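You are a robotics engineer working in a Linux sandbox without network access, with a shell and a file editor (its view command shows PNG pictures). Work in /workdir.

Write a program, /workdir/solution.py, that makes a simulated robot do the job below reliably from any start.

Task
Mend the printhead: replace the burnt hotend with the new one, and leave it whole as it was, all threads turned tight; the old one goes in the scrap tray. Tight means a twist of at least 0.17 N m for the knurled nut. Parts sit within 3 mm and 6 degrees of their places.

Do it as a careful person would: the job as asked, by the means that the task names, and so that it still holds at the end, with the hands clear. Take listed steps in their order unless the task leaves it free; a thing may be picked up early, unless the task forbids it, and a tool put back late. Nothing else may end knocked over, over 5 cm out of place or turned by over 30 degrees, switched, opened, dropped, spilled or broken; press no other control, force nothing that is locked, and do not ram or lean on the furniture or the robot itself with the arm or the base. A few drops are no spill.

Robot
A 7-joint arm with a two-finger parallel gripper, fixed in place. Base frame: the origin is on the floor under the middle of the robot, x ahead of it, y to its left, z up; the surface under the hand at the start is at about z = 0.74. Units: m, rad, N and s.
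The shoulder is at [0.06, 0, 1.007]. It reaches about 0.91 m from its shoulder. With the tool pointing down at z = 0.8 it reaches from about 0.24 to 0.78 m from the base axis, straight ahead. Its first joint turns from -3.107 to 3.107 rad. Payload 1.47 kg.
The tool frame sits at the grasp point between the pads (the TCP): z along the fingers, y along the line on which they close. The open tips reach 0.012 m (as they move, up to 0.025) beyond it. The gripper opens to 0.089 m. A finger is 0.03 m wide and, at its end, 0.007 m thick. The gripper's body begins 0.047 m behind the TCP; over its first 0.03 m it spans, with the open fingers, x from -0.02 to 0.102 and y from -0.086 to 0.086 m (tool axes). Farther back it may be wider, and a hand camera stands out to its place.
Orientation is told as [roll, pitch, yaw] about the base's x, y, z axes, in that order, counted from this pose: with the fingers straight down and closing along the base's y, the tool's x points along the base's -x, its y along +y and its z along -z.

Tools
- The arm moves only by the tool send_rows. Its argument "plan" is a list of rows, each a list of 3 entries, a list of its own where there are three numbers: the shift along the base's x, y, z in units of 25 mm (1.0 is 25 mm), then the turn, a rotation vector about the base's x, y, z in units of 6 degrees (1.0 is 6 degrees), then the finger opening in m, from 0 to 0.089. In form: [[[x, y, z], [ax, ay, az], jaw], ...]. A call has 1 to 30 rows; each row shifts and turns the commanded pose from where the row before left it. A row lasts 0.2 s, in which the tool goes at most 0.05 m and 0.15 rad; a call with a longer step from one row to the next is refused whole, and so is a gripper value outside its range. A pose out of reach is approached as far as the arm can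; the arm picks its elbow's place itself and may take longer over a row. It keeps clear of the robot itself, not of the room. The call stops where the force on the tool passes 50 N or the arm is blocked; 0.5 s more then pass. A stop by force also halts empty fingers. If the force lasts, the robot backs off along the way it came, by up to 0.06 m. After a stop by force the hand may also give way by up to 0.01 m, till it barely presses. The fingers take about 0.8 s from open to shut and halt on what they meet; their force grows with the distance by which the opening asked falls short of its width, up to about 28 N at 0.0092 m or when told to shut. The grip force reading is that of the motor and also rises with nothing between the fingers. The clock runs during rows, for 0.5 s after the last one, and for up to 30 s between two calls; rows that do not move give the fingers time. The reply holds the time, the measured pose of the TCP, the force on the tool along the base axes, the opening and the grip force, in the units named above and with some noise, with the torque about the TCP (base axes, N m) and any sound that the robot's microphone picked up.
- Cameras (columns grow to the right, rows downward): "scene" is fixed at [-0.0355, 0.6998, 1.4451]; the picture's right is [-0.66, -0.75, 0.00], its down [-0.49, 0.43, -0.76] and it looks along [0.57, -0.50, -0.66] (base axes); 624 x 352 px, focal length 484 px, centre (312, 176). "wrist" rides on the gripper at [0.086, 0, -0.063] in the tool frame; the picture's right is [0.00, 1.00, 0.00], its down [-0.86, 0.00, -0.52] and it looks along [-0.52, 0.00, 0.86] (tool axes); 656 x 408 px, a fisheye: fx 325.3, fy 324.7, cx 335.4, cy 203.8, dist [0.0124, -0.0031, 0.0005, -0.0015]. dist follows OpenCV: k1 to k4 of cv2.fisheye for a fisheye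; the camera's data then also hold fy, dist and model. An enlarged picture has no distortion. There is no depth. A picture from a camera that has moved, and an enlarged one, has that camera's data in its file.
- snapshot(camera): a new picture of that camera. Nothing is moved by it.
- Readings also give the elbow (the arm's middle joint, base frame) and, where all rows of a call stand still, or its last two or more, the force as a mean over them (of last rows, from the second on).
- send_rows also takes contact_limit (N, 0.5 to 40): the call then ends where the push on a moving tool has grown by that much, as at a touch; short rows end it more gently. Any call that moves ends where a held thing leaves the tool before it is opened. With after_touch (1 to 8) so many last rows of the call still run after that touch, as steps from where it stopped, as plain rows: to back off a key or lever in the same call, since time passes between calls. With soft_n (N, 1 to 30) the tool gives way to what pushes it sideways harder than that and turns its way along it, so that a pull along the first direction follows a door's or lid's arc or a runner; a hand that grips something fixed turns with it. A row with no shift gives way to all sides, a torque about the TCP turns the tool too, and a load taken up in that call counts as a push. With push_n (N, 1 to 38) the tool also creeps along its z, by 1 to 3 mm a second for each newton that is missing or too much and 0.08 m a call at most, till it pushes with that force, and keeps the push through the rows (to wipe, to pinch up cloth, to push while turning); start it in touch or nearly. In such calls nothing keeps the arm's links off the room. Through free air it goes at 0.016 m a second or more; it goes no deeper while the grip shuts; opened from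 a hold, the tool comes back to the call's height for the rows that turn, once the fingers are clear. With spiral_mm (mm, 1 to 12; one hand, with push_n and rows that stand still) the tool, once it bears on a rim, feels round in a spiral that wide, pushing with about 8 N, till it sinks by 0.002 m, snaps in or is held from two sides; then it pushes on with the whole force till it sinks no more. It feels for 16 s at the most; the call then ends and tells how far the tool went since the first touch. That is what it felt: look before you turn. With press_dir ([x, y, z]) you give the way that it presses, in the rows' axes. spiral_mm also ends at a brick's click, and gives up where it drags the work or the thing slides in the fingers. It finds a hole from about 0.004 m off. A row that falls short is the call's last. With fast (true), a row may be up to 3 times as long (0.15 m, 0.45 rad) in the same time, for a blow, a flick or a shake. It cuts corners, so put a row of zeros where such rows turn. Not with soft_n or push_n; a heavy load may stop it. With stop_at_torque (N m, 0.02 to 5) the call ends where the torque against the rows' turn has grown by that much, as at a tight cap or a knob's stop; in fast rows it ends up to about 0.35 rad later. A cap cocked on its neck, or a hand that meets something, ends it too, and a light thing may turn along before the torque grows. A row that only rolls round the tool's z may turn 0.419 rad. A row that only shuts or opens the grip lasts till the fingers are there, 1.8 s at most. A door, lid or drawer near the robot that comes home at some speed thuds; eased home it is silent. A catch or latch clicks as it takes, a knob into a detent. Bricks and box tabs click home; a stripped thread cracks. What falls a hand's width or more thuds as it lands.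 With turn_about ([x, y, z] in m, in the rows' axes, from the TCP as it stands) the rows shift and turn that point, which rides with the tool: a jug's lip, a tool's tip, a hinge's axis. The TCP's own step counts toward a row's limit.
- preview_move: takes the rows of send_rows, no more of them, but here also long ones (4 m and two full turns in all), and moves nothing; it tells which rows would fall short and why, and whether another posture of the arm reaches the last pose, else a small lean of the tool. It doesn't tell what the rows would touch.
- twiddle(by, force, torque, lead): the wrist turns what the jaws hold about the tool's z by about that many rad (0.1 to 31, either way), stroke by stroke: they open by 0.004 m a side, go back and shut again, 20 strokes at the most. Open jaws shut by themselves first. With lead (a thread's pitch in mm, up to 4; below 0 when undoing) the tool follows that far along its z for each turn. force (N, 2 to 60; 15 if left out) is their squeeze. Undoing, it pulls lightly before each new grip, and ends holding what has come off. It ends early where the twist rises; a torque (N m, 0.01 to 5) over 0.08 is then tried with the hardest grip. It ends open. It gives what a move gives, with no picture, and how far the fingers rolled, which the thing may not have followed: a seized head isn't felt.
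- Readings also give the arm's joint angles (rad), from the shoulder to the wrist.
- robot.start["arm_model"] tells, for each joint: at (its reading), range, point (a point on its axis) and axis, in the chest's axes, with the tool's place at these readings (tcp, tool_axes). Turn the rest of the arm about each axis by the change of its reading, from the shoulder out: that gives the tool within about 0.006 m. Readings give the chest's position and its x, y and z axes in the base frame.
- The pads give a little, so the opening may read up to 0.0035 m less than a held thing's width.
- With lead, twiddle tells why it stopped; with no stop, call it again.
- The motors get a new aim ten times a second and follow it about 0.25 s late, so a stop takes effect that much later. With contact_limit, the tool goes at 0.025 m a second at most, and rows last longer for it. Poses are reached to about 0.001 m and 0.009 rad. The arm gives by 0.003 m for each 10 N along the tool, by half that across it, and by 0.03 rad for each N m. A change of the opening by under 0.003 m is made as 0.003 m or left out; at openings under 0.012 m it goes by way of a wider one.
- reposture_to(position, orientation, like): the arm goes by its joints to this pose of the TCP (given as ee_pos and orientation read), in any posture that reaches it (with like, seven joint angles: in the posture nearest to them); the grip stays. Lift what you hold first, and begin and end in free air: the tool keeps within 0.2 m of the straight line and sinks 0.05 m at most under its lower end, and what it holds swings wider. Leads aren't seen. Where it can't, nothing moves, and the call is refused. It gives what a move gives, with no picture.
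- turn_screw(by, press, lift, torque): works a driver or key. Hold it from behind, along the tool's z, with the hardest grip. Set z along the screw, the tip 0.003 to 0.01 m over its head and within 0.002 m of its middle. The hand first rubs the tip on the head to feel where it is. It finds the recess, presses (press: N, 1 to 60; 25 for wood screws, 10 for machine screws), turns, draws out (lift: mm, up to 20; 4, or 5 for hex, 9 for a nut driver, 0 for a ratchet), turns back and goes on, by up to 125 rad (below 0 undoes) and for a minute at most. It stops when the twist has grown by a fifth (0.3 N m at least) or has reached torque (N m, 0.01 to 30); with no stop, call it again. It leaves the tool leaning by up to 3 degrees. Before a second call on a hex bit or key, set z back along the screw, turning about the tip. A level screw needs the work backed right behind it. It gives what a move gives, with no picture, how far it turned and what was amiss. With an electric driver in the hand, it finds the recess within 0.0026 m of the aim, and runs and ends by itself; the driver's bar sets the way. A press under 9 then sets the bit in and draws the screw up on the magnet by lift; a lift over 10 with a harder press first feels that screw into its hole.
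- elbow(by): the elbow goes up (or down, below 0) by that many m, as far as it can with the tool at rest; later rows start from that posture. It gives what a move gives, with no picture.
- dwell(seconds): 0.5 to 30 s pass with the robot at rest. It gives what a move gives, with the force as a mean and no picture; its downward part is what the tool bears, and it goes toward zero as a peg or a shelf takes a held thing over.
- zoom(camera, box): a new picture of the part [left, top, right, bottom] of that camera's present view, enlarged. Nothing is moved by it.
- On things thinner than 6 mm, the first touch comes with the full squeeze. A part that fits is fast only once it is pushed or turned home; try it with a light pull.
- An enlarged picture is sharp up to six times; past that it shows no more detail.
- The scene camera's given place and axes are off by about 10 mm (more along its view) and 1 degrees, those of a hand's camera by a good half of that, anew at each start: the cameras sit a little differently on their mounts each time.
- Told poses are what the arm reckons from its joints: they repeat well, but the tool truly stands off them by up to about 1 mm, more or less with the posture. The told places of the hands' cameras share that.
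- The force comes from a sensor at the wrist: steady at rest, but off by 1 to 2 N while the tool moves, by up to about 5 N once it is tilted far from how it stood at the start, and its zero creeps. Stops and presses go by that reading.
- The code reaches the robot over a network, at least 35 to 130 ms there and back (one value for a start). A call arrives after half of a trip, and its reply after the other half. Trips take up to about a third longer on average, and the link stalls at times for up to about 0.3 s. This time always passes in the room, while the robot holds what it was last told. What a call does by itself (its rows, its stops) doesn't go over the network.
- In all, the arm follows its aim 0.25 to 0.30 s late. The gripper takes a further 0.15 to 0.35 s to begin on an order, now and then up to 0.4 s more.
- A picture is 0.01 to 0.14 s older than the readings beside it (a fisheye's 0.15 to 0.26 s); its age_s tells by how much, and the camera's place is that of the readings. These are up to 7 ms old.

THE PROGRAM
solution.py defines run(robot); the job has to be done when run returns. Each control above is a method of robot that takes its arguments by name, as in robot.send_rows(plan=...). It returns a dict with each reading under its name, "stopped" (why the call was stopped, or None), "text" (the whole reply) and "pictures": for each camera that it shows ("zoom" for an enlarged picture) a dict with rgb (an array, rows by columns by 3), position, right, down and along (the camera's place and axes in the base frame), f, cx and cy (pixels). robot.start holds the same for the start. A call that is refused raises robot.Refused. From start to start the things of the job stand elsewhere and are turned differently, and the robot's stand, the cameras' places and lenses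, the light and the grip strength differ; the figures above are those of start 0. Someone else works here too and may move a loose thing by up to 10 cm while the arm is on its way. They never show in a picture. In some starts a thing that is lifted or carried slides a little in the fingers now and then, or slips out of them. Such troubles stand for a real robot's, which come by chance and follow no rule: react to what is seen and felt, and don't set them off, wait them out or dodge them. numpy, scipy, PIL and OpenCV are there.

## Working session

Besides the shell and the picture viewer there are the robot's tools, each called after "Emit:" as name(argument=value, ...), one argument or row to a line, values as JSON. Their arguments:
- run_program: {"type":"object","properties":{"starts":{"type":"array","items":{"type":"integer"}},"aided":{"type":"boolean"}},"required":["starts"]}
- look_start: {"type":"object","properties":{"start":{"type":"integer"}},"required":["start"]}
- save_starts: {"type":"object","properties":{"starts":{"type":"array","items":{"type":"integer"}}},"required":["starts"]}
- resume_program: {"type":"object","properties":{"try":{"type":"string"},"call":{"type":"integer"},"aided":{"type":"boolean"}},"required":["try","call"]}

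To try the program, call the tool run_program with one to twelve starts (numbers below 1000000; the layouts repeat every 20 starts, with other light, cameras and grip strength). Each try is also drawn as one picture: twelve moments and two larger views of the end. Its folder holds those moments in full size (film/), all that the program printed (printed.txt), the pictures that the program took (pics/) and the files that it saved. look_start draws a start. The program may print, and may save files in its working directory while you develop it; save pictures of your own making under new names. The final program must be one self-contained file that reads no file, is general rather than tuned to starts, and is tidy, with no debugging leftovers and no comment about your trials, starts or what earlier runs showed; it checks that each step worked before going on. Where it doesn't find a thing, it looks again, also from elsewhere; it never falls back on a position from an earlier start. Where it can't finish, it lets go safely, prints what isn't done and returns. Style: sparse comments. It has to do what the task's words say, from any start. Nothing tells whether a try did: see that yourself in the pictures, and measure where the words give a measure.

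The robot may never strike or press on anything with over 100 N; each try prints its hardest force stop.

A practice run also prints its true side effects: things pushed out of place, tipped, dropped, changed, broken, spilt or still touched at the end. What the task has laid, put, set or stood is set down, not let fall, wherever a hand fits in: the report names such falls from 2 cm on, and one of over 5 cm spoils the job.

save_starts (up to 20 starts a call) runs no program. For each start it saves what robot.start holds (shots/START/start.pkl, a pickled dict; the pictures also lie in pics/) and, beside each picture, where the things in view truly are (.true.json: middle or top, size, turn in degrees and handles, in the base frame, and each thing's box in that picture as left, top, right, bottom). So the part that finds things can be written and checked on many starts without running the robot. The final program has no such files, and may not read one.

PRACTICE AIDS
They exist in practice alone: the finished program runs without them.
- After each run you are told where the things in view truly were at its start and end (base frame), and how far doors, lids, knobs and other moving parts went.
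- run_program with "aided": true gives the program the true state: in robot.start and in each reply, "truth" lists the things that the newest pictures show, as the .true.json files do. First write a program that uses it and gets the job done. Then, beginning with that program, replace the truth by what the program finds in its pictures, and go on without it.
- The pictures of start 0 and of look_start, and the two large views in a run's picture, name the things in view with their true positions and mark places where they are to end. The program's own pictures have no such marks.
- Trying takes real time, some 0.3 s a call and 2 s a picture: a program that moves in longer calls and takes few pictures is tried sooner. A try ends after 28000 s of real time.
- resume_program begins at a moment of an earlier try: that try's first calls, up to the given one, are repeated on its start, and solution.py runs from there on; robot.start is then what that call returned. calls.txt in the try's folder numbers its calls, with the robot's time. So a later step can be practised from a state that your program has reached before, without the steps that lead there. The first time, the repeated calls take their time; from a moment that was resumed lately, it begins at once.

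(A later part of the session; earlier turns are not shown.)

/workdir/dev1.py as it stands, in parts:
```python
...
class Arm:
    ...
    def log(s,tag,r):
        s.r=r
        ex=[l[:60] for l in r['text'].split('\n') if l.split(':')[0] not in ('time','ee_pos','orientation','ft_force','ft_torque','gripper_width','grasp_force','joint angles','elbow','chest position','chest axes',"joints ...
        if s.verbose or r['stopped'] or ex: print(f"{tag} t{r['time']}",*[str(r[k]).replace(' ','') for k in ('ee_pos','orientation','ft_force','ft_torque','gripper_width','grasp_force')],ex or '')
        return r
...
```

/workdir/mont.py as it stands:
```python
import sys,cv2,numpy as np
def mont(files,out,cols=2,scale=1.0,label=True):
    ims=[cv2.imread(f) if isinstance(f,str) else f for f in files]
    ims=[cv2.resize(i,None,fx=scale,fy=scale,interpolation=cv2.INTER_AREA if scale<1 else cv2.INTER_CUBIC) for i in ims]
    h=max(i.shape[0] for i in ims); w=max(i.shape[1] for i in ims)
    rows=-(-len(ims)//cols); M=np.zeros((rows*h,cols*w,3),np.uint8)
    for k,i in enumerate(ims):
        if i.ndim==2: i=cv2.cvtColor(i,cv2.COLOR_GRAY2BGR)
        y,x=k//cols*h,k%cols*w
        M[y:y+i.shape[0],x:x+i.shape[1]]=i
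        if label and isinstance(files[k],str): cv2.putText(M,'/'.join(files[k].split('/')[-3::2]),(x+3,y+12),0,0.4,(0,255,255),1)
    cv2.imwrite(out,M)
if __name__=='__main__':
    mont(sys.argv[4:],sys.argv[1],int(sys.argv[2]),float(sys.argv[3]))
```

```bash
cd /workdir && cat > src/head.py <<'E'
"""Replaces the printhead's burnt hotend. Things are found by fitting edge models to the pictures."""
from functools import cached_property, lru_cache

import cv2
import numpy as np
from scipy import ndimage
from scipy.spatial import ConvexHull
from scipy.spatial.transform import Rotation

PI = np.pi
MM = 0.001
DEG = PI / 180
TABLE = 0.74


class Unfinished(Exception):
    """The job cannot go on."""


class Setback(Exception):
    """A step failed and may be tried again."""
E
cat > src/geometry.py <<'E'
# Geometry

def rot(x=0.0, y=0.0, z=0.0):
    return Rotation.from_rotvec((x, y, z)).as_matrix()


def rotvec(matrix):
    return Rotation.from_matrix(matrix).as_rotvec()


def wrap(angle, period=2 * PI):
    return (angle + period / 2) % period - period / 2


def azimuth(p):
    return np.arctan2(p[1], p[0])


def grid(reach, step):
    a = np.arange(-round(reach / step), round(reach / step) + 1) * step
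    return np.array([(x, y, 0) for x in a for y in a])


class Pose:
    def __init__(self, p=(0, 0, 0), R=np.eye(3)):
        self.p, self.R = np.array(p, float), np.array(R, float)

    def __call__(self, pts):
        return np.asarray(pts, float) @ self.R.T + self.p

    def __mul__(self, other):
        return Pose(self(other.p), self.R @ other.R)

    @property
    def inv(self):
        return Pose(-self.R.T @ self.p, self.R.T)

    @property
    def yaw(self):
        return np.arctan2(self.R[1, 0] - self.R[0, 1], self.R[0, 0] + self.R[1, 1])

    @property
    def tilt(self):
        return np.arccos(np.clip(self.R[2, 2], -1, 1))

    def shifted(self, d):
        return Pose(self.p + d, self.R)

    def raised(self, dz):
        return self.shifted((0, 0, dz))

    def turned(self, angle):
        return Pose(self.p, rot(z=angle) @ self.R)

    def moved(self, d):
        """Shifted by d[:3] and turned about its own origin by d[3:], both in base axes."""
        return Pose(self.p + d[:3], rot(*d[3:]) @ self.R)

    def to(self, other):
        """The move that leads to the other pose."""
        return np.r_[other.p - self.p, rotvec(other.R @ self.R.T)]


def at(x=0.0, y=0.0, z=0.0, yaw=0.0):
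    return Pose((x, y, z), rot(z=yaw))


def outline(lx, ly, cut=0.0, x=0.0, y=0.0):
    a, b = lx / 2, ly / 2
    pts = [(a, b - cut), (a - cut, b), (cut - a, b), (-a, b - cut),
           (-a, cut - b), (cut - a, -b), (a - cut, -b), (a, cut - b)]
    return np.array(pts if cut else pts[::2]) + (x, y)


def circle(r, x=0.0, y=0.0, n=24):
    a = np.arange(n) * 2 * PI / n
    return np.c_[x + r * np.cos(a), y + r * np.sin(a)]


def level(poly, z):
    return np.c_[poly, np.full(len(poly), z)]


class Shape:
    """Convex solids, their edges and some coloured spots; built in mm, kept in m."""

    def __init__(self):
        self.hulls, self.faces, self.rounds, self.spots = [], [], [], {}
        self.points, self.tangents = np.zeros((0, 3)), np.zeros((0, 3))

    @cached_property
    def corners(self):
        return np.concatenate(self.hulls)

    @cached_property
    def middle(self):
        return (self.corners.min(0) + self.corners.max(0)) / 2

    @cached_property
    def radius(self):
        return np.linalg.norm(self.corners - self.middle, axis=1).max()

    def line(self, pts, closed=False):
        pts = np.array(pts, float) * MM
        for a, b in zip(pts, np.roll(pts, -1, 0) if closed else pts[1:]):
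            length = np.linalg.norm(b - a)
            n = max(1, int(length / (1.5 * MM)))
            self.points = np.r_[self.points, a + np.outer((np.arange(n) + 0.5) / n, b - a)]
            self.tangents = np.r_[self.tangents, np.tile((b - a) / length, (n, 1))]

    def ring(self, poly, z, axes=np.eye(3)):
        self.line(level(poly, z) @ axes.T, closed=True)

    def hull(self, pts):
        self.hulls.append(pts)
        self.faces.append(np.unique(ConvexHull(pts).equations.round(7), axis=0))

    def solid(self, poly, z0, z1, axes=np.eye(3)):
        self.hull(np.r_[level(poly, z0), level(poly, z1)] @ axes.T * MM)

    def prism(self, poly, z0, z1, axes=np.eye(3)):
        self.solid(poly, z0, z1, axes)
        self.ring(poly, z0, axes)
        self.ring(poly, z1, axes)
        for x, y in poly:
            self.line(np.array([(x, y, z0), (x, y, z1)]) @ axes.T)

    def cylinder(self, r, z0, z1, x=0.0, y=0.0, axes=np.eye(3), rims=True):
        self.solid(circle(r, x, y, 16), z0, z1, axes)
        for z in (z0, z1) if rims else ():
            self.ring(circle(r, x, y, max(12, int(3 * r))), z, axes)
        self.rounds.append((axes @ (x, y, z0) * MM, axes @ (x, y, z1) * MM, r * MM))

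    def spot(self, colour, pts):
        self.spots[colour] = np.array(pts, float) * MM

    def add(self, other, pose):
        for pts in other.hulls:
            self.hull(pose(pts))
        self.rounds += [(pose(a), pose(b), r) for a, b, r in other.rounds]
        self.points = np.r_[self.points, pose(other.points)]
        self.tangents = np.r_[self.tangents, other.tangents @ pose.R.T]

    def edges(self, eye):
        """Edge points and tangents, with the contours that the round solids show to the eye."""
        points, tangents = [self.points], [self.tangents]
        for a, b, r in self.rounds:
            length = np.linalg.norm(b - a)
            axis = (b - a) / length
            to_eye = eye - a - axis * (axis @ (eye - a))
            d = max(np.linalg.norm(to_eye), 1.01 * r)
            n = max(1, int(length / (1.5 * MM)))
            for side in (-1, 1):
                off = r * (to_eye * r / d + side * np.cross(axis, to_eye) * np.sqrt(1 - (r / d) ** 2)) / d
                points.append(a + off + np.outer((np.arange(n) + 0.5) / n, b - a))
                tangents.append(np.tile(axis, (n, 1)))
        return np.concatenate(points), np.concatenate(tangents)


def hidden(points, eye, bodies):
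    """Which points the (shape, pose) bodies hide from the eye."""
    out = np.zeros(len(points), bool)
    for shape, pose in bodies:
        p, e = pose.inv(points), pose.inv(eye)
        for planes in shape.faces:
            start = p @ planes[:, :3].T + planes[:, 3] + 0.25 * MM
            slope = e @ planes[:, :3].T + planes[:, 3] + 0.25 * MM - start
            t = -start / np.where(np.abs(slope) < 1e-12, 1e-12, slope)
            enter = np.where(slope < 0, t, 0).max(1, initial=0)
            leave = np.where(slope >= 0, t, 1).min(1, initial=1)
            out |= enter < leave
    return out
E
cat > src/shapes.py <<'E'
# Models. The fixture's x runs along its studs and its y away from the nozzle.

ALONG_Y = np.array([[1, 0, 0], [0, 0, 1], [0, -1, 0.0]])
STUD_X, STUD_TOP = 33, 77


def tip_reach(opening):
    return np.interp(opening, (0, 0.025, 0.046, 0.06, 0.089), (0.0242, 0.025, 0.0234, 0.0211, 0.0124))


@lru_cache(maxsize=None)
def finger_shape(opening):
    s, gap, tip = Shape(), opening / 2 / MM, tip_reach(opening) / MM
    for side in (-1, 1):
        for thick, top, end in ((7.5, 45, 0), (14, 50, 8), (26, 70, 33)):
            s.solid(outline(31, thick, 0, 0, side * (gap + thick / 2)), tip - top, tip - end)
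    return s


def fixture_shape():
    s = Shape()
    s.prism(outline(128, 104, 6, 0, -4), 0, 6)
    s.prism(outline(90, 76, 5, 0, -4), 6, 16.2)
    for side in (-1, 1):
        s.cylinder(2.9, 16, STUD_TOP, STUD_X * side, rims=False)
        s.solid(outline(6.4, 4, 0, 9.5 * side, 16.5), 16, 30)
    return s


def bridge_shape(height, span, arch):
    """A bar on two feet, with a hole for each stud."""
    s = Shape()
    s.solid(outline(84, 46, 4), arch, height)
    s.ring(outline(84, 46, 4), height)
    for side in (-1, 1):
        foot = np.array([(span, 23), (38, 23), (42, 19), (42, -19), (38, -23), (span, -23)]) * (side, 1)
        s.solid(foot, 0, arch + 1)
        s.ring(foot, 0)
        for x, y in foot:
            s.line([(x, y, 0), (x, y, arch if abs(x) == span else height)])
        s.line([(-span, 23 * side, arch), (span, 23 * side, arch)])
        s.ring(circle(3.5, STUD_X * side, n=14), height)
    return s


def clamp_shape():
    s = bridge_shape(32, 20.7, 22.5)
    s.ring(outline(41, 41), 32)
    s.spot("purple", level(np.r_[outline(74, 32), outline(50, 36)], 32))
    return s


def cover_shape():
    s = bridge_shape(16, 21, 11.3)
    for x, half in ((0, 17), (7, 15), (-7, 15), (14, 9), (-14, 9)):
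        s.ring(outline(3.4, 2 * half, 0, x), 16)
    s.spot("pale", level(np.r_[outline(74, 34), outline(40, 36)], 16))
    s.spot("mat", level(np.r_[outline(50, 76), outline(114, 24)], 0))
    return s


def fan_shape():
    s = Shape()
    s.prism(outline(39.7, 39.7, 2.8), 0, 15)
    s.ring(circle(18.6, n=32), 15)
    s.ring(circle(7.7), 13.2)
    s.spot("dark", level(circle(13, n=8), 13))
    s.spot("pale", level(circle(3, n=4), 13))
    s.spot("mat", level(circle(40, n=8), 0))
    return s


def nut_shape():
    s = Shape()
    s.cylinder(12.5, 1, 13.3)
    s.ring(circle(3.3, n=14), 14)
    s.spot("brass", level(circle(8, n=8), 12))
    s.spot("other", level(circle(8, n=8), 14))
    s.spot("mat", level(circle(26, n=8), 0))
    return s


def hotend_shape(block, body):
    s = Shape()
    s.cylinder(3.9, -26, -22.1, axes=ALONG_Y, rims=False)
    s.solid(circle(1, n=4), -30.5, -26, ALONG_Y)
    s.prism(outline(17.7, 16.2), -22.1, -10.1, ALONG_Y)
    s.solid(circle(5.5, n=12), -5.2, 20.8, ALONG_Y)
    for y in -5.2 + 4.08 * np.arange(7):
        s.cylinder(11, y, y + 1.55, axes=ALONG_Y)
    s.cylinder(6, 20.8, 27.1, axes=ALONG_Y, rims=False)
    s.cylinder(8, 27.1, 30.7, axes=ALONG_Y)
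    s.spot(block, level(outline(8, 5, 0, 0, -16), 6))
    s.spot(body, [(x, y, 6) for x in (-2, 2) for y in (0, 8, 16, 24, 28)])
    s.spot("mat", level(np.r_[outline(48, 36), [(0, 46), (0, -46)]], -11))
    return s


def tray_shape():
    s = Shape()
    s.ring(outline(120, 100, 5), 26)
    s.solid(outline(114, 94, 4), 0, 4)
    for side in (-1, 1):
        s.solid(outline(5, 100, 0, 57.5 * side), 0, 26)
        s.solid(outline(120, 5, 0, 0, 47.5 * side), 0, 26)
    s.spot("red", level(outline(106, 86, 20), 26))
    s.spot("not red", level(outline(150, 130, 34), 13))
    return s


def printhead_shape(parts):
    s = fixture_shape()
    for part in parts:
        s.add(part.shape, part.seat)
    s.spot("purple", level(np.r_[outline(62, 46), outline(84, 20)], 30))
    s.spot("brass", [(-STUD_X, 0, 75), (STUD_X, 0, 75)])
    s.spot("other", level(np.r_[outline(80, 66, 0, 0, -4), outline(40, 20)], 16))
    s.spot("mat", [(-90, 0, 0), (90, 0, 0), (-85, -70, 0), (85, -70, 0), (-30, -85, 0), (30, -85, 0)])
    return s
E
cat > src/vision.py <<'E'
# Pictures

BINS = 12
MAT_CHROMA = np.array([-0.19, 0.25])


def rise(x, edge, width):
    return np.clip((x - edge) / width + 0.5, 0, 1)


def told_pose(pic):
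    return Pose(pic["position"], np.array([pic["right"], pic["down"], pic["along"]]).T)


class Mount:
    """The hand camera: its pose in the tool's axes and its colour cast."""

    def __init__(self, pic, tool):
        self.told = tool.inv * told_pose(pic)
        self.pose, self.cast = self.told, None


class View:
    """One picture. A hand picture is placed by the tool's pose and the camera's mount on it."""

    def __init__(self, pic, mount=None, tcp=None, opening=0.0):
        self.pic, self.mount, self.blind = pic, mount, []
        self.rgb = np.ascontiguousarray(pic["rgb"]).astype(np.uint8)
        self.h, self.w = self.rgb.shape[:2]
        if mount:
            self.tool = Pose(tcp, rot(*rotvec(told_pose(pic).R @ mount.told.R.T)))
            self.blind = [(finger_shape(round(opening, 3)), self.tool)]

    @property
    def camera(self):
        return self.tool * self.mount.pose if self.mount else told_pose(self.pic)

    @cached_property
    def tone(self):
        return cv2.GaussianBlur(np.log(self.rgb.astype(np.float32) + 30), (0, 0), 0.9)

    @cached_property
    def oriented(self):
        """Edge strength for each of BINS directions, spread over a few pixels."""
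        smooth = cv2.GaussianBlur(np.log(cv2.medianBlur(self.rgb, 3).astype(np.float32) + 30), (0, 0), 0.9)
        gx, gy = (cv2.Sobel(smooth, cv2.CV_32F, *d) / 8 for d in ((1, 0), (0, 1)))
        xx, xy, yy = (gx * gx).sum(2), (gx * gy).sum(2), (gy * gy).sum(2)
        maps = []
        for a in np.arange(BINS) * PI / BINS:
            across = (xx * np.cos(a) ** 2 + xy * np.sin(2 * a) + yy * np.sin(a) ** 2).clip(0)
            g = (np.sqrt(across) - 1.5 * np.sqrt((xx + yy - across).clip(0))).clip(0).astype(np.float32)
            maps.append(cv2.GaussianBlur(cv2.dilate(g / (g + 0.06), np.ones((3, 3))), (0, 0), 1.2))
        return np.array(maps)

    @cached_property
    def chroma(self):
        """Log red and log blue over green, and the log of green."""
        c = np.log(cv2.GaussianBlur(cv2.medianBlur(self.rgb, 3), (0, 0), 0.8).astype(np.float32) + 10)
        return c[..., 0] - c[..., 1], c[..., 2] - c[..., 1], c[..., 1]

    @cached_property
    def mat_colour(self):
        """The mat is the bluest large area."""
        a, b, light = self.chroma
        blue = np.where((a + b < 0.4) & (light > 3.5), b - a, -9)
        mat = blue > np.percentile(blue, 97) - 0.12
        return np.array([np.median(c[mat]) for c in (a, b, light)])

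    @cached_property
    def colours(self):
        cast = self.mount.cast if self.mount else None
        if cast is None:
            cast = self.mat_colour[:2] - MAT_CHROMA
        a, b, light = self.chroma[0] - cast[0], self.chroma[1] - cast[1], self.chroma[2]
        blue, red = rise(b - a, 0.72, 0.2), rise(a, 0.5, 0.2) * rise(b, -0.45, 0.2) * rise(-b, -0.3, 0.2)
        mat = rise(b - a, 0.25, 0.1) * (1 - blue) * rise(-np.abs(a + b - 0.06), -0.2, 0.1)
        dim = np.median(light[mat > 0.5]) if (mat > 0.5).mean() > 0.02 else 4.7
        return {"mat": mat, "other": 1 - mat, "blue": blue, "red": red, "not red": 1 - red,
                "purple": rise(np.minimum(a, b), 0.16, 0.16), "brass": rise(np.minimum(a + 0.3, -b), 0.3, 0.25),
                "pale": rise(-np.hypot(a, b), -0.2, 0.1) * rise(light, dim - 0.3, 0.4),
                "dark": rise(-light, 0.5 - dim, 0.5) * (1 - blue)}

    def project(self, pts, camera=None):
        c = (camera or self.camera).inv(pts)
        pic, z = self.pic, np.maximum(c[..., 2], 1e-6)
        x, y = c[..., 0] / z, c[..., 1] / z
        if pic.get("model") == "fisheye":
            r = np.maximum(np.sqrt(x * x + y * y), 1e-9)
            t = np.arctan(r)
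            k = t * np.polyval([*pic["dist"][::-1], 1], t * t) / r
            x, y = x * k, y * k
        return np.stack([pic["cx"] + pic["f"] * x, pic["cy"] + pic.get("fy", pic["f"]) * y], -1) - 0.5

    def inside(self, px, margin=2):
        x, y = px[..., 0], px[..., 1]
        return (x >= margin) & (y >= margin) & (x < self.w - 1 - margin) & (y < self.h - 1 - margin)

    def sample(self, image, px, *layer):
        x, y = (np.round(px[..., k].clip(0, n - 1)).astype(int) for k, n in enumerate((self.w, self.h)))
        return image[(*layer, y, x)] * self.inside(px)

    def scale(self, point):
        """Pixels per metre at that point."""
        return self.pic["f"] / np.linalg.norm(point - self.camera.p)

    def silhouette(self, bodies):
        mask = np.zeros((self.h, self.w), np.uint8)
        for shape, pose in [*bodies, *self.blind]:
            for pts in shape.hulls:
                px = self.project(pose(pts)).clip(-3000, 3000)
                cv2.fillConvexPoly(mask, cv2.convexHull(px.round().astype(np.int32)), 1)
        return cv2.dilate(mask, np.ones((7, 7))) > 0

    def visible_edges(self, shape, pose, others=()):
        """Points (in the shape's axes), their pixels and the edges' normals in the picture."""
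        eye = self.camera.p
        local, tangents = shape.edges(pose.inv(eye))
        pts = pose(local)
        px = self.project(pts)
        along = self.project(pts + tangents @ pose.R.T * 0.1 * MM) - px
        length = np.linalg.norm(along, axis=1)
        ok = self.inside(px, 4) & (length > 0.03 * MM * self.scale(pose.p))
        ok[ok] = ~hidden(pts[ok], eye, [(shape, pose), *others, *self.blind])
        return local[ok], px[ok], along[ok][:, ::-1] * (1, -1) / length[ok, None]

    def nearest_edges(self, px, normals, reach):
        """Offsets along the normals to the likeliest edges, and how clear those are."""
        steps = np.arange(-np.ceil(reach) - 1, np.ceil(reach) + 1.1, 0.5)
        line = px[:, None] + steps[None, :, None] * normals[:, None]
        side = normals[:, None, ::-1] * (1, -1)
        profile = sum(cv2.remap(self.tone, (line + k * side).astype(np.float32), None, cv2.INTER_LINEAR,
                                borderMode=cv2.BORDER_REPLICATE) for k in (-1.5, 0, 1.5)) / 3
        g = np.linalg.norm(profile[:, 2:] - profile[:, :-2], axis=2)
        left, mid, right, steps = g[:, :-2], g[:, 1:-1], g[:, 2:], steps[2:-2]
        clear = np.where((mid >= left) & (mid > right) & (mid > 0.012), mid / (mid + 0.04), 0)
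        best = (clear * np.exp(-(steps / reach) ** 2)).argmax(1)
        i = np.arange(len(px)), best
        bend = np.minimum(left[i] - 2 * mid[i] + right[i], -1e-9)
        return steps[best] + 0.25 * ((left[i] - right[i]) / bend).clip(-1, 1), clear[i]

    def match(self, shape, pose, others, reach):
        local, px, normals = self.visible_edges(shape, pose, others)
        if len(local) < 20:
            return None
        return (local, normals, *self.nearest_edges(px, normals, reach))

    def support(self, shape, pose, others=()):
        """The share of the expected edges that the picture shows."""
        m = self.match(shape, pose, others, 4.0)
        near = max(1.3, 0.35 * MM * self.scale(pose.p))
        return np.mean((np.abs(m[2]) < near) & (m[3] > 0.25)) if m else 0.0

    def edge_score(self, shape, pose, shifts, others=()):
        """How well the edges fit under each of the shifts."""
        local, _, normals = self.visible_edges(shape, pose, others)
        if len(local) < 20:
            return np.zeros(len(shifts))
        thin = slice(None, None, max(1, len(local) // 200))
        bins = np.round(np.arctan2(normals[thin, 1], normals[thin, 0]) / PI * BINS).astype(int) % BINS
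        return self.sample(self.oriented, self.project(pose(local[thin]) + shifts[:, None]), bins).mean(1)

    def colour_score(self, shape, pose, shifts=np.zeros((1, 3))):
        """How well the colours fit under each of the shifts; the first colour counts most."""
        score, floor = 1.0, 0.1
        for colour, pts in shape.spots.items():
            share = self.sample(self.colours[colour], self.project(pose(pts) + shifts[:, None])).mean(1)
            score, floor = score * (floor + (1 - floor) * share), 0.3
        return score


# Fitting

def jacobian(pixels, normals, count):
    base = pixels(np.zeros(count))
    return np.stack([((pixels(d) - base) * normals).sum(1) / 1e-5 for d in np.eye(count) * 1e-5], 1)


def solve(rows, reach, prior, drift):
    """A robust step for the parameters, which a prior of that spread draws back from their drift."""
    J, offsets, clear = (np.concatenate(c) for c in zip(*rows))
    step = np.zeros(len(prior))
    for k in range(5):
        miss = (offsets - J @ step) / (reach * (1.5 if k == 0 else 0.6))
        w = 0.2 * clear / (1 + miss ** 2) ** 2 / max(1.0, reach / 2) ** 2
        step = np.linalg.solve(J.T @ (J * w[:, None]) + np.diag(prior ** -2.0),
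                               J.T @ (w * offsets) - drift / prior ** 2)
    return step


def refine(view, shape, pose, spread, others=(), axes=np.eye(3)):
    """Fits the pose to the edges; spread is the prior for three shifts and three turns in those axes."""
    basis, drift = np.kron(np.eye(2), axes), np.zeros(6)
    for k in range(7):
        reach = max(2.0, 1.2 * MM * view.scale(pose.p) * 0.7 ** k)
        m = view.match(shape, pose, others, reach)
        if not m:
            break
        J = jacobian(lambda d: view.project(pose.moved(basis @ d)(m[0])), m[1], 6)
        step = solve([(J, m[2], m[3])], reach, np.array(spread), drift)
        pose, drift = pose.moved(basis @ step), drift + step
    return pose


def best_shift(view, shape, poses, shifts, others=()):
    """The best of the poses under the best of the shifts, and its edge score."""
    scores = np.array([view.edge_score(shape, pose, shifts, others) for pose in poses])
    i, j = np.unravel_index(scores.argmax(), scores.shape)
    return poses[i].shifted(shifts[j]), scores[i, j]


def hunt(view, shape, places, yaws):
    """The likeliest upright poses at those places as (score, pose), the best first."""
    colour, pts = next(iter(shape.spots.items()))
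    near = cv2.dilate(view.colours[colour], np.ones((9, 9)))
    reach = np.linalg.norm(pts[:, :2], axis=1).min()
    probes = level(circle(reach, n=6), pts[:, 2].mean())
    places = places[view.sample(near, view.project(places[:, None] + probes)).max(1) > 0.4]
    if not len(places):
        return []
    scores = np.array([view.colour_score(shape, at(yaw=yaw), places) for yaw in yaws])
    gap = yaws[1] - yaws[0] if len(yaws) > 1 else 0.0
    found = []
    for _ in range(10):
        i, j = np.unravel_index(scores.argmax(), scores.shape)
        if scores[i, j] < 0.12:
            break
        poses = [at(*places[j], yaws[i] + turn) for turn in np.unique(np.linspace(-gap, gap, 7))]
        pose, edges = best_shift(view, shape, poses, grid(9 * MM, 1.5 * MM))
        found.append((view.colour_score(shape, pose)[0] * edges, pose))
        scores[np.ix_(np.abs(wrap(yaws - yaws[i])) <= 1.5 * gap,
                      np.linalg.norm(places - places[j], axis=1) < 14 * MM)] = 0
    return sorted(found, key=lambda f: -f[0])


def calibrate(views, shape, pose):
    """Fits the camera's mount and the pose of a fixed shape that all the views show."""
    mount, drift = views[0].mount, np.zeros(12)
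    prior = np.array([0.02, 0.02, 0.0002, 0.0005, 0.0005, 0.1, 0.01, 0.01, 0.01, 0.02, 0.02, 0.02])
    for k in range(12):
        reach, rows = max(2.0, 2.5 * MM * views[0].scale(pose.p) * 0.75 ** k), []
        for view in views:
            m = view.match(shape, pose, (), reach)
            if m:
                def pixels(d):
                    return view.project(pose.moved(d[:6])(m[0]), view.tool * mount.pose.moved(d[6:]))
                rows.append((jacobian(pixels, m[1], 12), m[2], m[3]))
        if not rows:
            break
        step = solve(rows, reach, prior, drift)
        pose, mount.pose, drift = pose.moved(step[:6]), mount.pose.moved(step[6:]), drift + step
    return pose
E
cat > vt.py <<'E'
import pickle,sys,os,json,glob,time
MODS=['head','geometry','shapes','vision','things','bench','arm','job']
src=''.join(open(f'/workdir/src/{n}.py').read()+'\n\n' for n in MODS if os.path.exists(f'/workdir/src/{n}.py'))
open('/tmp/allsrc.py','w').write(src)
exec(compile(src,'/tmp/allsrc.py','exec'))
from mont import mont
np.set_printoptions(precision=4,suppress=True,linewidth=200)
ax=np.array([-0.5171,0,0.8559]); ax/=np.linalg.norm(ax)
M0=np.array([[0,1,0],np.cross(ax,[0,1,0]),ax]).T
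def nominal(): return Mount(dict(position=[0.086,0,-0.063],right=M0[:,0],down=M0[:,1],along=M0[:,2]),Pose())
def load(path,mount=None):
    mount=mount or nominal(); d=pickle.load(open(path,'rb')); out={}
    for k,s in d.items():
        out[k]=View(s['pic'],mount,s['ee'],s['w']) if abs(s['pic']['position'][2]-s['ee'][2])<0.12 else View(s['pic']); out[k].truth=s.get('truth')
    return out,mount
def draw(view,items,scale=1,others=()):
    im=cv2.resize(view.rgb[...,::-1],None,fx=scale,fy=scale,interpolation=cv2.INTER_CUBIC).copy()
    for i,(sh,po) in enumerate(items):
        m=view.match(sh,po,[x for j,x in enumerate(items) if j!=i]+list(others),4.0)
        if m:
            near=max(1.3,.35*MM*view.scale(po.p))
            for p,o,c in zip(view.project(po(m[0])),m[2],m[3]):
                cv2.circle(im,tuple(np.round(((p+0.5)*scale-0.5)*8).astype(int)),7,(0,255,0) if abs(o)<near and c>0.25 else (0,0,255),-1,cv2.LINE_AA,3)
    return im
def rect(view,pose,z,half=(70,60),ppm=6,plane='xy'):
    a=(np.arange(-half[0]*ppm,half[0]*ppm)+.5)/ppm; b=-(np.arange(-half[1]*ppm,half[1]*ppm)+.5)/ppm
    A,B=np.meshgrid(a,b); Z=np.full_like(A,z)
    P=np.stack({'xy':[A,B,Z],'xz':[A,Z,B],'yz':[Z,A,B]}[plane],-1)*MM
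    im=cv2.remap(view.rgb[...,::-1].copy(),view.project(pose(P)).astype(np.float32),None,cv2.INTER_CUBIC)
    o=im.copy()
    for x in range(-half[0]//10*10,half[0]+1,10):
        X=(x+half[0])*ppm; cv2.line(o,(X,0),(X,9999),(0,255,255),1)
    for y in range(-half[1]//10*10,half[1]+1,10):
        Y=(half[1]-y)*ppm; cv2.line(o,(0,Y),(9999,Y),(0,255,255),1)
    return cv2.addWeighted(im,0.7,o,0.3,0)
def truth(s):
    d={}
    for f in glob.glob(f'/workdir/shots/{s}/pics/*.true.json'):
        for t in json.load(open(f))['things']:
            if 'centre' in t: d[t['name']]=t
    for f in glob.glob(f'/workdir/runs/007_start{s}/shots.pkl'):
        for k,x in pickle.load(open(f,'rb')).items():
            if k in('s1','s2'):
                for t in x['truth']:
                    if 'centre' in t: d.setdefault(t['name'],t)
    c=d.get('grey fan cover') or d['purple clamp']; d['F']=at(*c['centre'][:2],.74,c['yaw']*DEG); return d
E
cat > src/things.py <<'E'
# Things

DOWN = np.diag([-1.0, 1.0, -1.0])


def hand(x, y, z, yaw=0.0, lean=0.0):
    """A pose of the tool; a lean lifts its camera."""
    return Pose((x, y, z), rot(z=yaw) @ DOWN @ rot(y=lean))


class Grip:
    """The tool's pose in a thing's axes, and the width that the fingers meet there."""

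    def __init__(self, pose, width, cost=0.0, for_seat=True):
        self.pose, self.width, self.cost, self.for_seat = pose, width, cost, for_seat
        self.opening = width + 11 * MM


class Thing:
    """Looks the same every 1/turns of a turn; seat is its place on the fixture, entry the way down to it."""

    def __init__(self, name, shape, turns, grips=(), seat=None, entry=0.0, lie=0.0):
        self.name, self.shape, self.turns, self.grips = name, shape, turns, grips
        self.seat, self.entry, self.lie = seat, entry, lie
        self.pose = None

    def twins(self, pose):
        return [pose * at(yaw=2 * PI * k / self.turns) for k in range(self.turns)]

    @property
    def yaws(self):
        return np.arange(0, 2 * PI / self.turns, 15 * DEG)


def top_grips(height, width, turns):
    """Grips from above; the first keeps the thing's own direction."""
    return [Grip(hand(0, 0, height * MM, 2 * PI * k / turns, lean * DEG), width * MM,
                 abs(wrap(2 * PI * k / turns)) + lean)
            for lean in (0, 15) for k in range(turns)]


def hotend_grips(lean):
    """By the heater block with the camera over the collar; the others serve to lay it out anew."""
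    def by_block(yaw, angle, cost, for_seat):
        return Grip(hand(0, -24 * MM, 0, yaw, angle * DEG) * at(z=-20 * MM), 18 * MM, cost, for_seat)

    grips = [by_block(-PI / 2, angle, abs(angle - lean) / 10, True) for angle in (0, 10, 20)]
    grips += [by_block(PI / 2, angle, 10 + abs(angle) / 10, False) for angle in (0, -10)]
    return grips + [Grip(hand(0, 8 * MM, 0, yaw, angle * DEG) * at(z=-21 * MM), 22 * MM, 12 + angle / 10, False)
                    for yaw in (-PI / 2, PI / 2) for angle in (0, 15)]


def make_things():
    cradle = at(0, -7.3 * MM, 29 * MM)
    nuts = [Thing("nut", nut_shape(), 24, top_grips(29, 25, 12), at(side * STUD_X * MM, 0, 66 * MM), 11 * MM)
            for side in (1, -1)]
    return (nuts,
            Thing("fan cover", cover_shape(), 2, top_grips(28, 46, 2), at(z=50 * MM), 27 * MM),
            Thing("fan", fan_shape(), 4, top_grips(31, 40, 4), at(z=46 * MM), 4 * MM),
            Thing("clamp", clamp_shape(), 2, top_grips(47, 46, 2), at(z=18 * MM), 59 * MM),
            Thing("burnt hotend", hotend_shape("dark", "other"), 1, hotend_grips(20), cradle, lie=11 * MM),
            Thing("new hotend", hotend_shape("blue", "other"), 1, hotend_grips(0), cradle, 12 * MM, 11 * MM),
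            Thing("scrap tray", tray_shape(), 2))
E
cat > t5.py <<'E'
from vt import *
nuts,cover,fan,clamp,burnt,new,tray=make_things()
P=printhead_shape([*nuts,cover,clamp])
places=grid(0.85,0.006)+(0,0,TABLE); r=np.hypot(places[:,0],places[:,1]); places=places[(r>.3)&(r<.85)&(places[:,0]>-.3)]
ims=[]
for s in range(int(sys.argv[1]),20,2):
    st=pickle.load(open(f'shots/{s}/start.pkl','rb')); F=truth(s)['F']; o=[s]
    for v in (View(st['pictures']['scene']),View(st['pictures']['wrist'])):
        t=time.time(); f=hunt(v,P,places,np.arange(24)*15*DEG)
        good=[(sc,p) for sc,p in f if np.linalg.norm(p.p-F.p)<.05 and abs(wrap(p.yaw-F.yaw,PI))<.25]; bad=[sc for sc,p in f if np.linalg.norm(p.p-F.p)>.07]
        o+=['|',v.mat_colour.round(2),'good %.2f'%good[0][0] if good else 'none',((good[0][1].p-F.p)[:2]*1e3).round() if good else '','%.0f'%(wrap(good[0][1].yaw-F.yaw)/DEG) if good else '','top' if good and good[0][0]==f[0][0] else '','bad %.2f'%max(bad,default=0),'%.1fs'%(time.time()-t)]
    print(*o,flush=True)
E
python3 t5.py 0 > /tmp/o0 & python3 t5.py 1 > /tmp/o1; wait; cat /tmp/o0 /tmp/o1
```

```text
0 | [-0.17  0.27  4.44] good 0.43 [-9. -9.] -0 top bad 0.00 0.9s | [-0.18  0.26  4.68] good 0.32 [ 9. -2.] -0 top bad 0.00 0.8s
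2 | [-0.18  0.27  4.62] good 0.39 [12. -7.] -175 top bad 0.00 1.0s | [-0.17  0.25  4.9 ] good 0.33 [-6. -9.] -0 top bad 0.00 0.8s
4 | [-0.15  0.2   4.65] good 0.46 [25. -7.] 0 top bad 0.00 0.7s | [-0.12  0.19  4.74] good 0.30 [-5. -4.] 0 top bad 0.00 0.9s
6 | [-0.19  0.22  4.84] good 0.37 [  9. -11.] 0 top bad 0.00 0.7s | [-0.15  0.2   4.73] none    bad 0.00 0.1s
8 | [-0.25  0.3   4.48] good 0.37 [-3. -6.] -0 top bad 0.00 0.7s | [-0.23  0.29  4.78] good 0.35 [ 6. -6.] -0 top bad 0.00 1.3s
10 | [-0.15  0.23  4.64] good 0.36 [-17. -22.] -180 top bad 0.00 0.7s | [-0.15  0.18  4.74] none    bad 0.00 0.1s
12 | [-0.18  0.25  4.69] good 0.33 [ -1. -16.] -175 top bad 0.00 0.8s | [-0.21  0.25  4.86] good 0.43 [-6. -8.] 0 top bad 0.00 0.8s
14 | [-0.21  0.29  4.72] good 0.49 [-15.   6.] -0 top bad 0.00 0.7s | [-0.19  0.25  5.01] good 0.27 [ 0. -3.] -5 top bad 0.00 1.0s
16 | [-0.23  0.28  4.62] good 0.33 [ -5. -16.] 0 top bad 0.00 0.8s | [-0.13  0.22  4.82] good 0.34 [-4. -2.] -180 top bad 0.00 0.8s
18 | [-0.16  0.23  4.6 ] good 0.43 [24. 10.] 0 top bad 0.00 0.9s | [-0.17  0.23  4.75] good 0.33 [-10.   4.] 0 top bad 0.00 0.8s
1 | [-0.15  0.24  4.66] good 0.33 [14. -4.] -175 top bad 0.00 0.9s | [-0.06  0.19  4.83] good 0.29 [-3.  7.] -180 top bad 0.00 0.8s
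3 | [-0.16  0.29  4.83] good 0.40 [40. -6.] 0 top bad 0.00 0.8s | [-0.13  0.27  4.71] none    bad 0.02 0.5s
5 | [-0.17  0.27  4.66] good 0.38 [-10.   1.] -180 top bad 0.00 0.7s | [-0.11  0.21  5.04] good 0.25 [-7. -4.] -180 top bad 0.00 0.9s
7 | [-0.19  0.3   4.57] good 0.39 [-20.  11.] -0 top bad 0.00 1.0s | [-0.13  0.25  4.73] good 0.21 [-2.  6.] -180 top bad 0.00 0.8s
9 | [-0.12  0.22  4.57] good 0.38 [-24.  15.] -0 top bad 0.00 0.9s | [-0.1   0.2   4.69] good 0.25 [ 0. -3.] -0 top bad 0.00 0.9s
11 | [-0.25  0.33  4.69] good 0.45 [-34. -28.] 5 top bad 0.00 0.7s | [-0.18  0.24  4.88] none    bad 0.01 0.2s
13 | [-0.17  0.25  4.55] good 0.42 [ 2. -1.] -0 top bad 0.00 0.8s | [-0.2   0.26  4.87] good 0.41 [-1.  5.] -0 top bad 0.00 0.8s
15 | [-0.2   0.27  4.56] none    bad 0.00 0.7s | [-0.14  0.2   4.74] good 0.06 [-3. 10.] -0 top bad 0.01 0.5s
17 | [-0.25  0.27  4.49] good 0.33 [  7. -16.] -0 top bad 0.00 0.9s | [-0.15  0.21  4.81] good 0.29 [ 4. -9.] -0 top bad 0.00 0.7s
19 | [-0.17  0.25  4.88] good 0.34 [12.  2.] -0 top bad 0.00 0.7s | [-0.21  0.25  5.19] good 0.38 [-1.  2.] -0 top bad 0.00 1.0s
```

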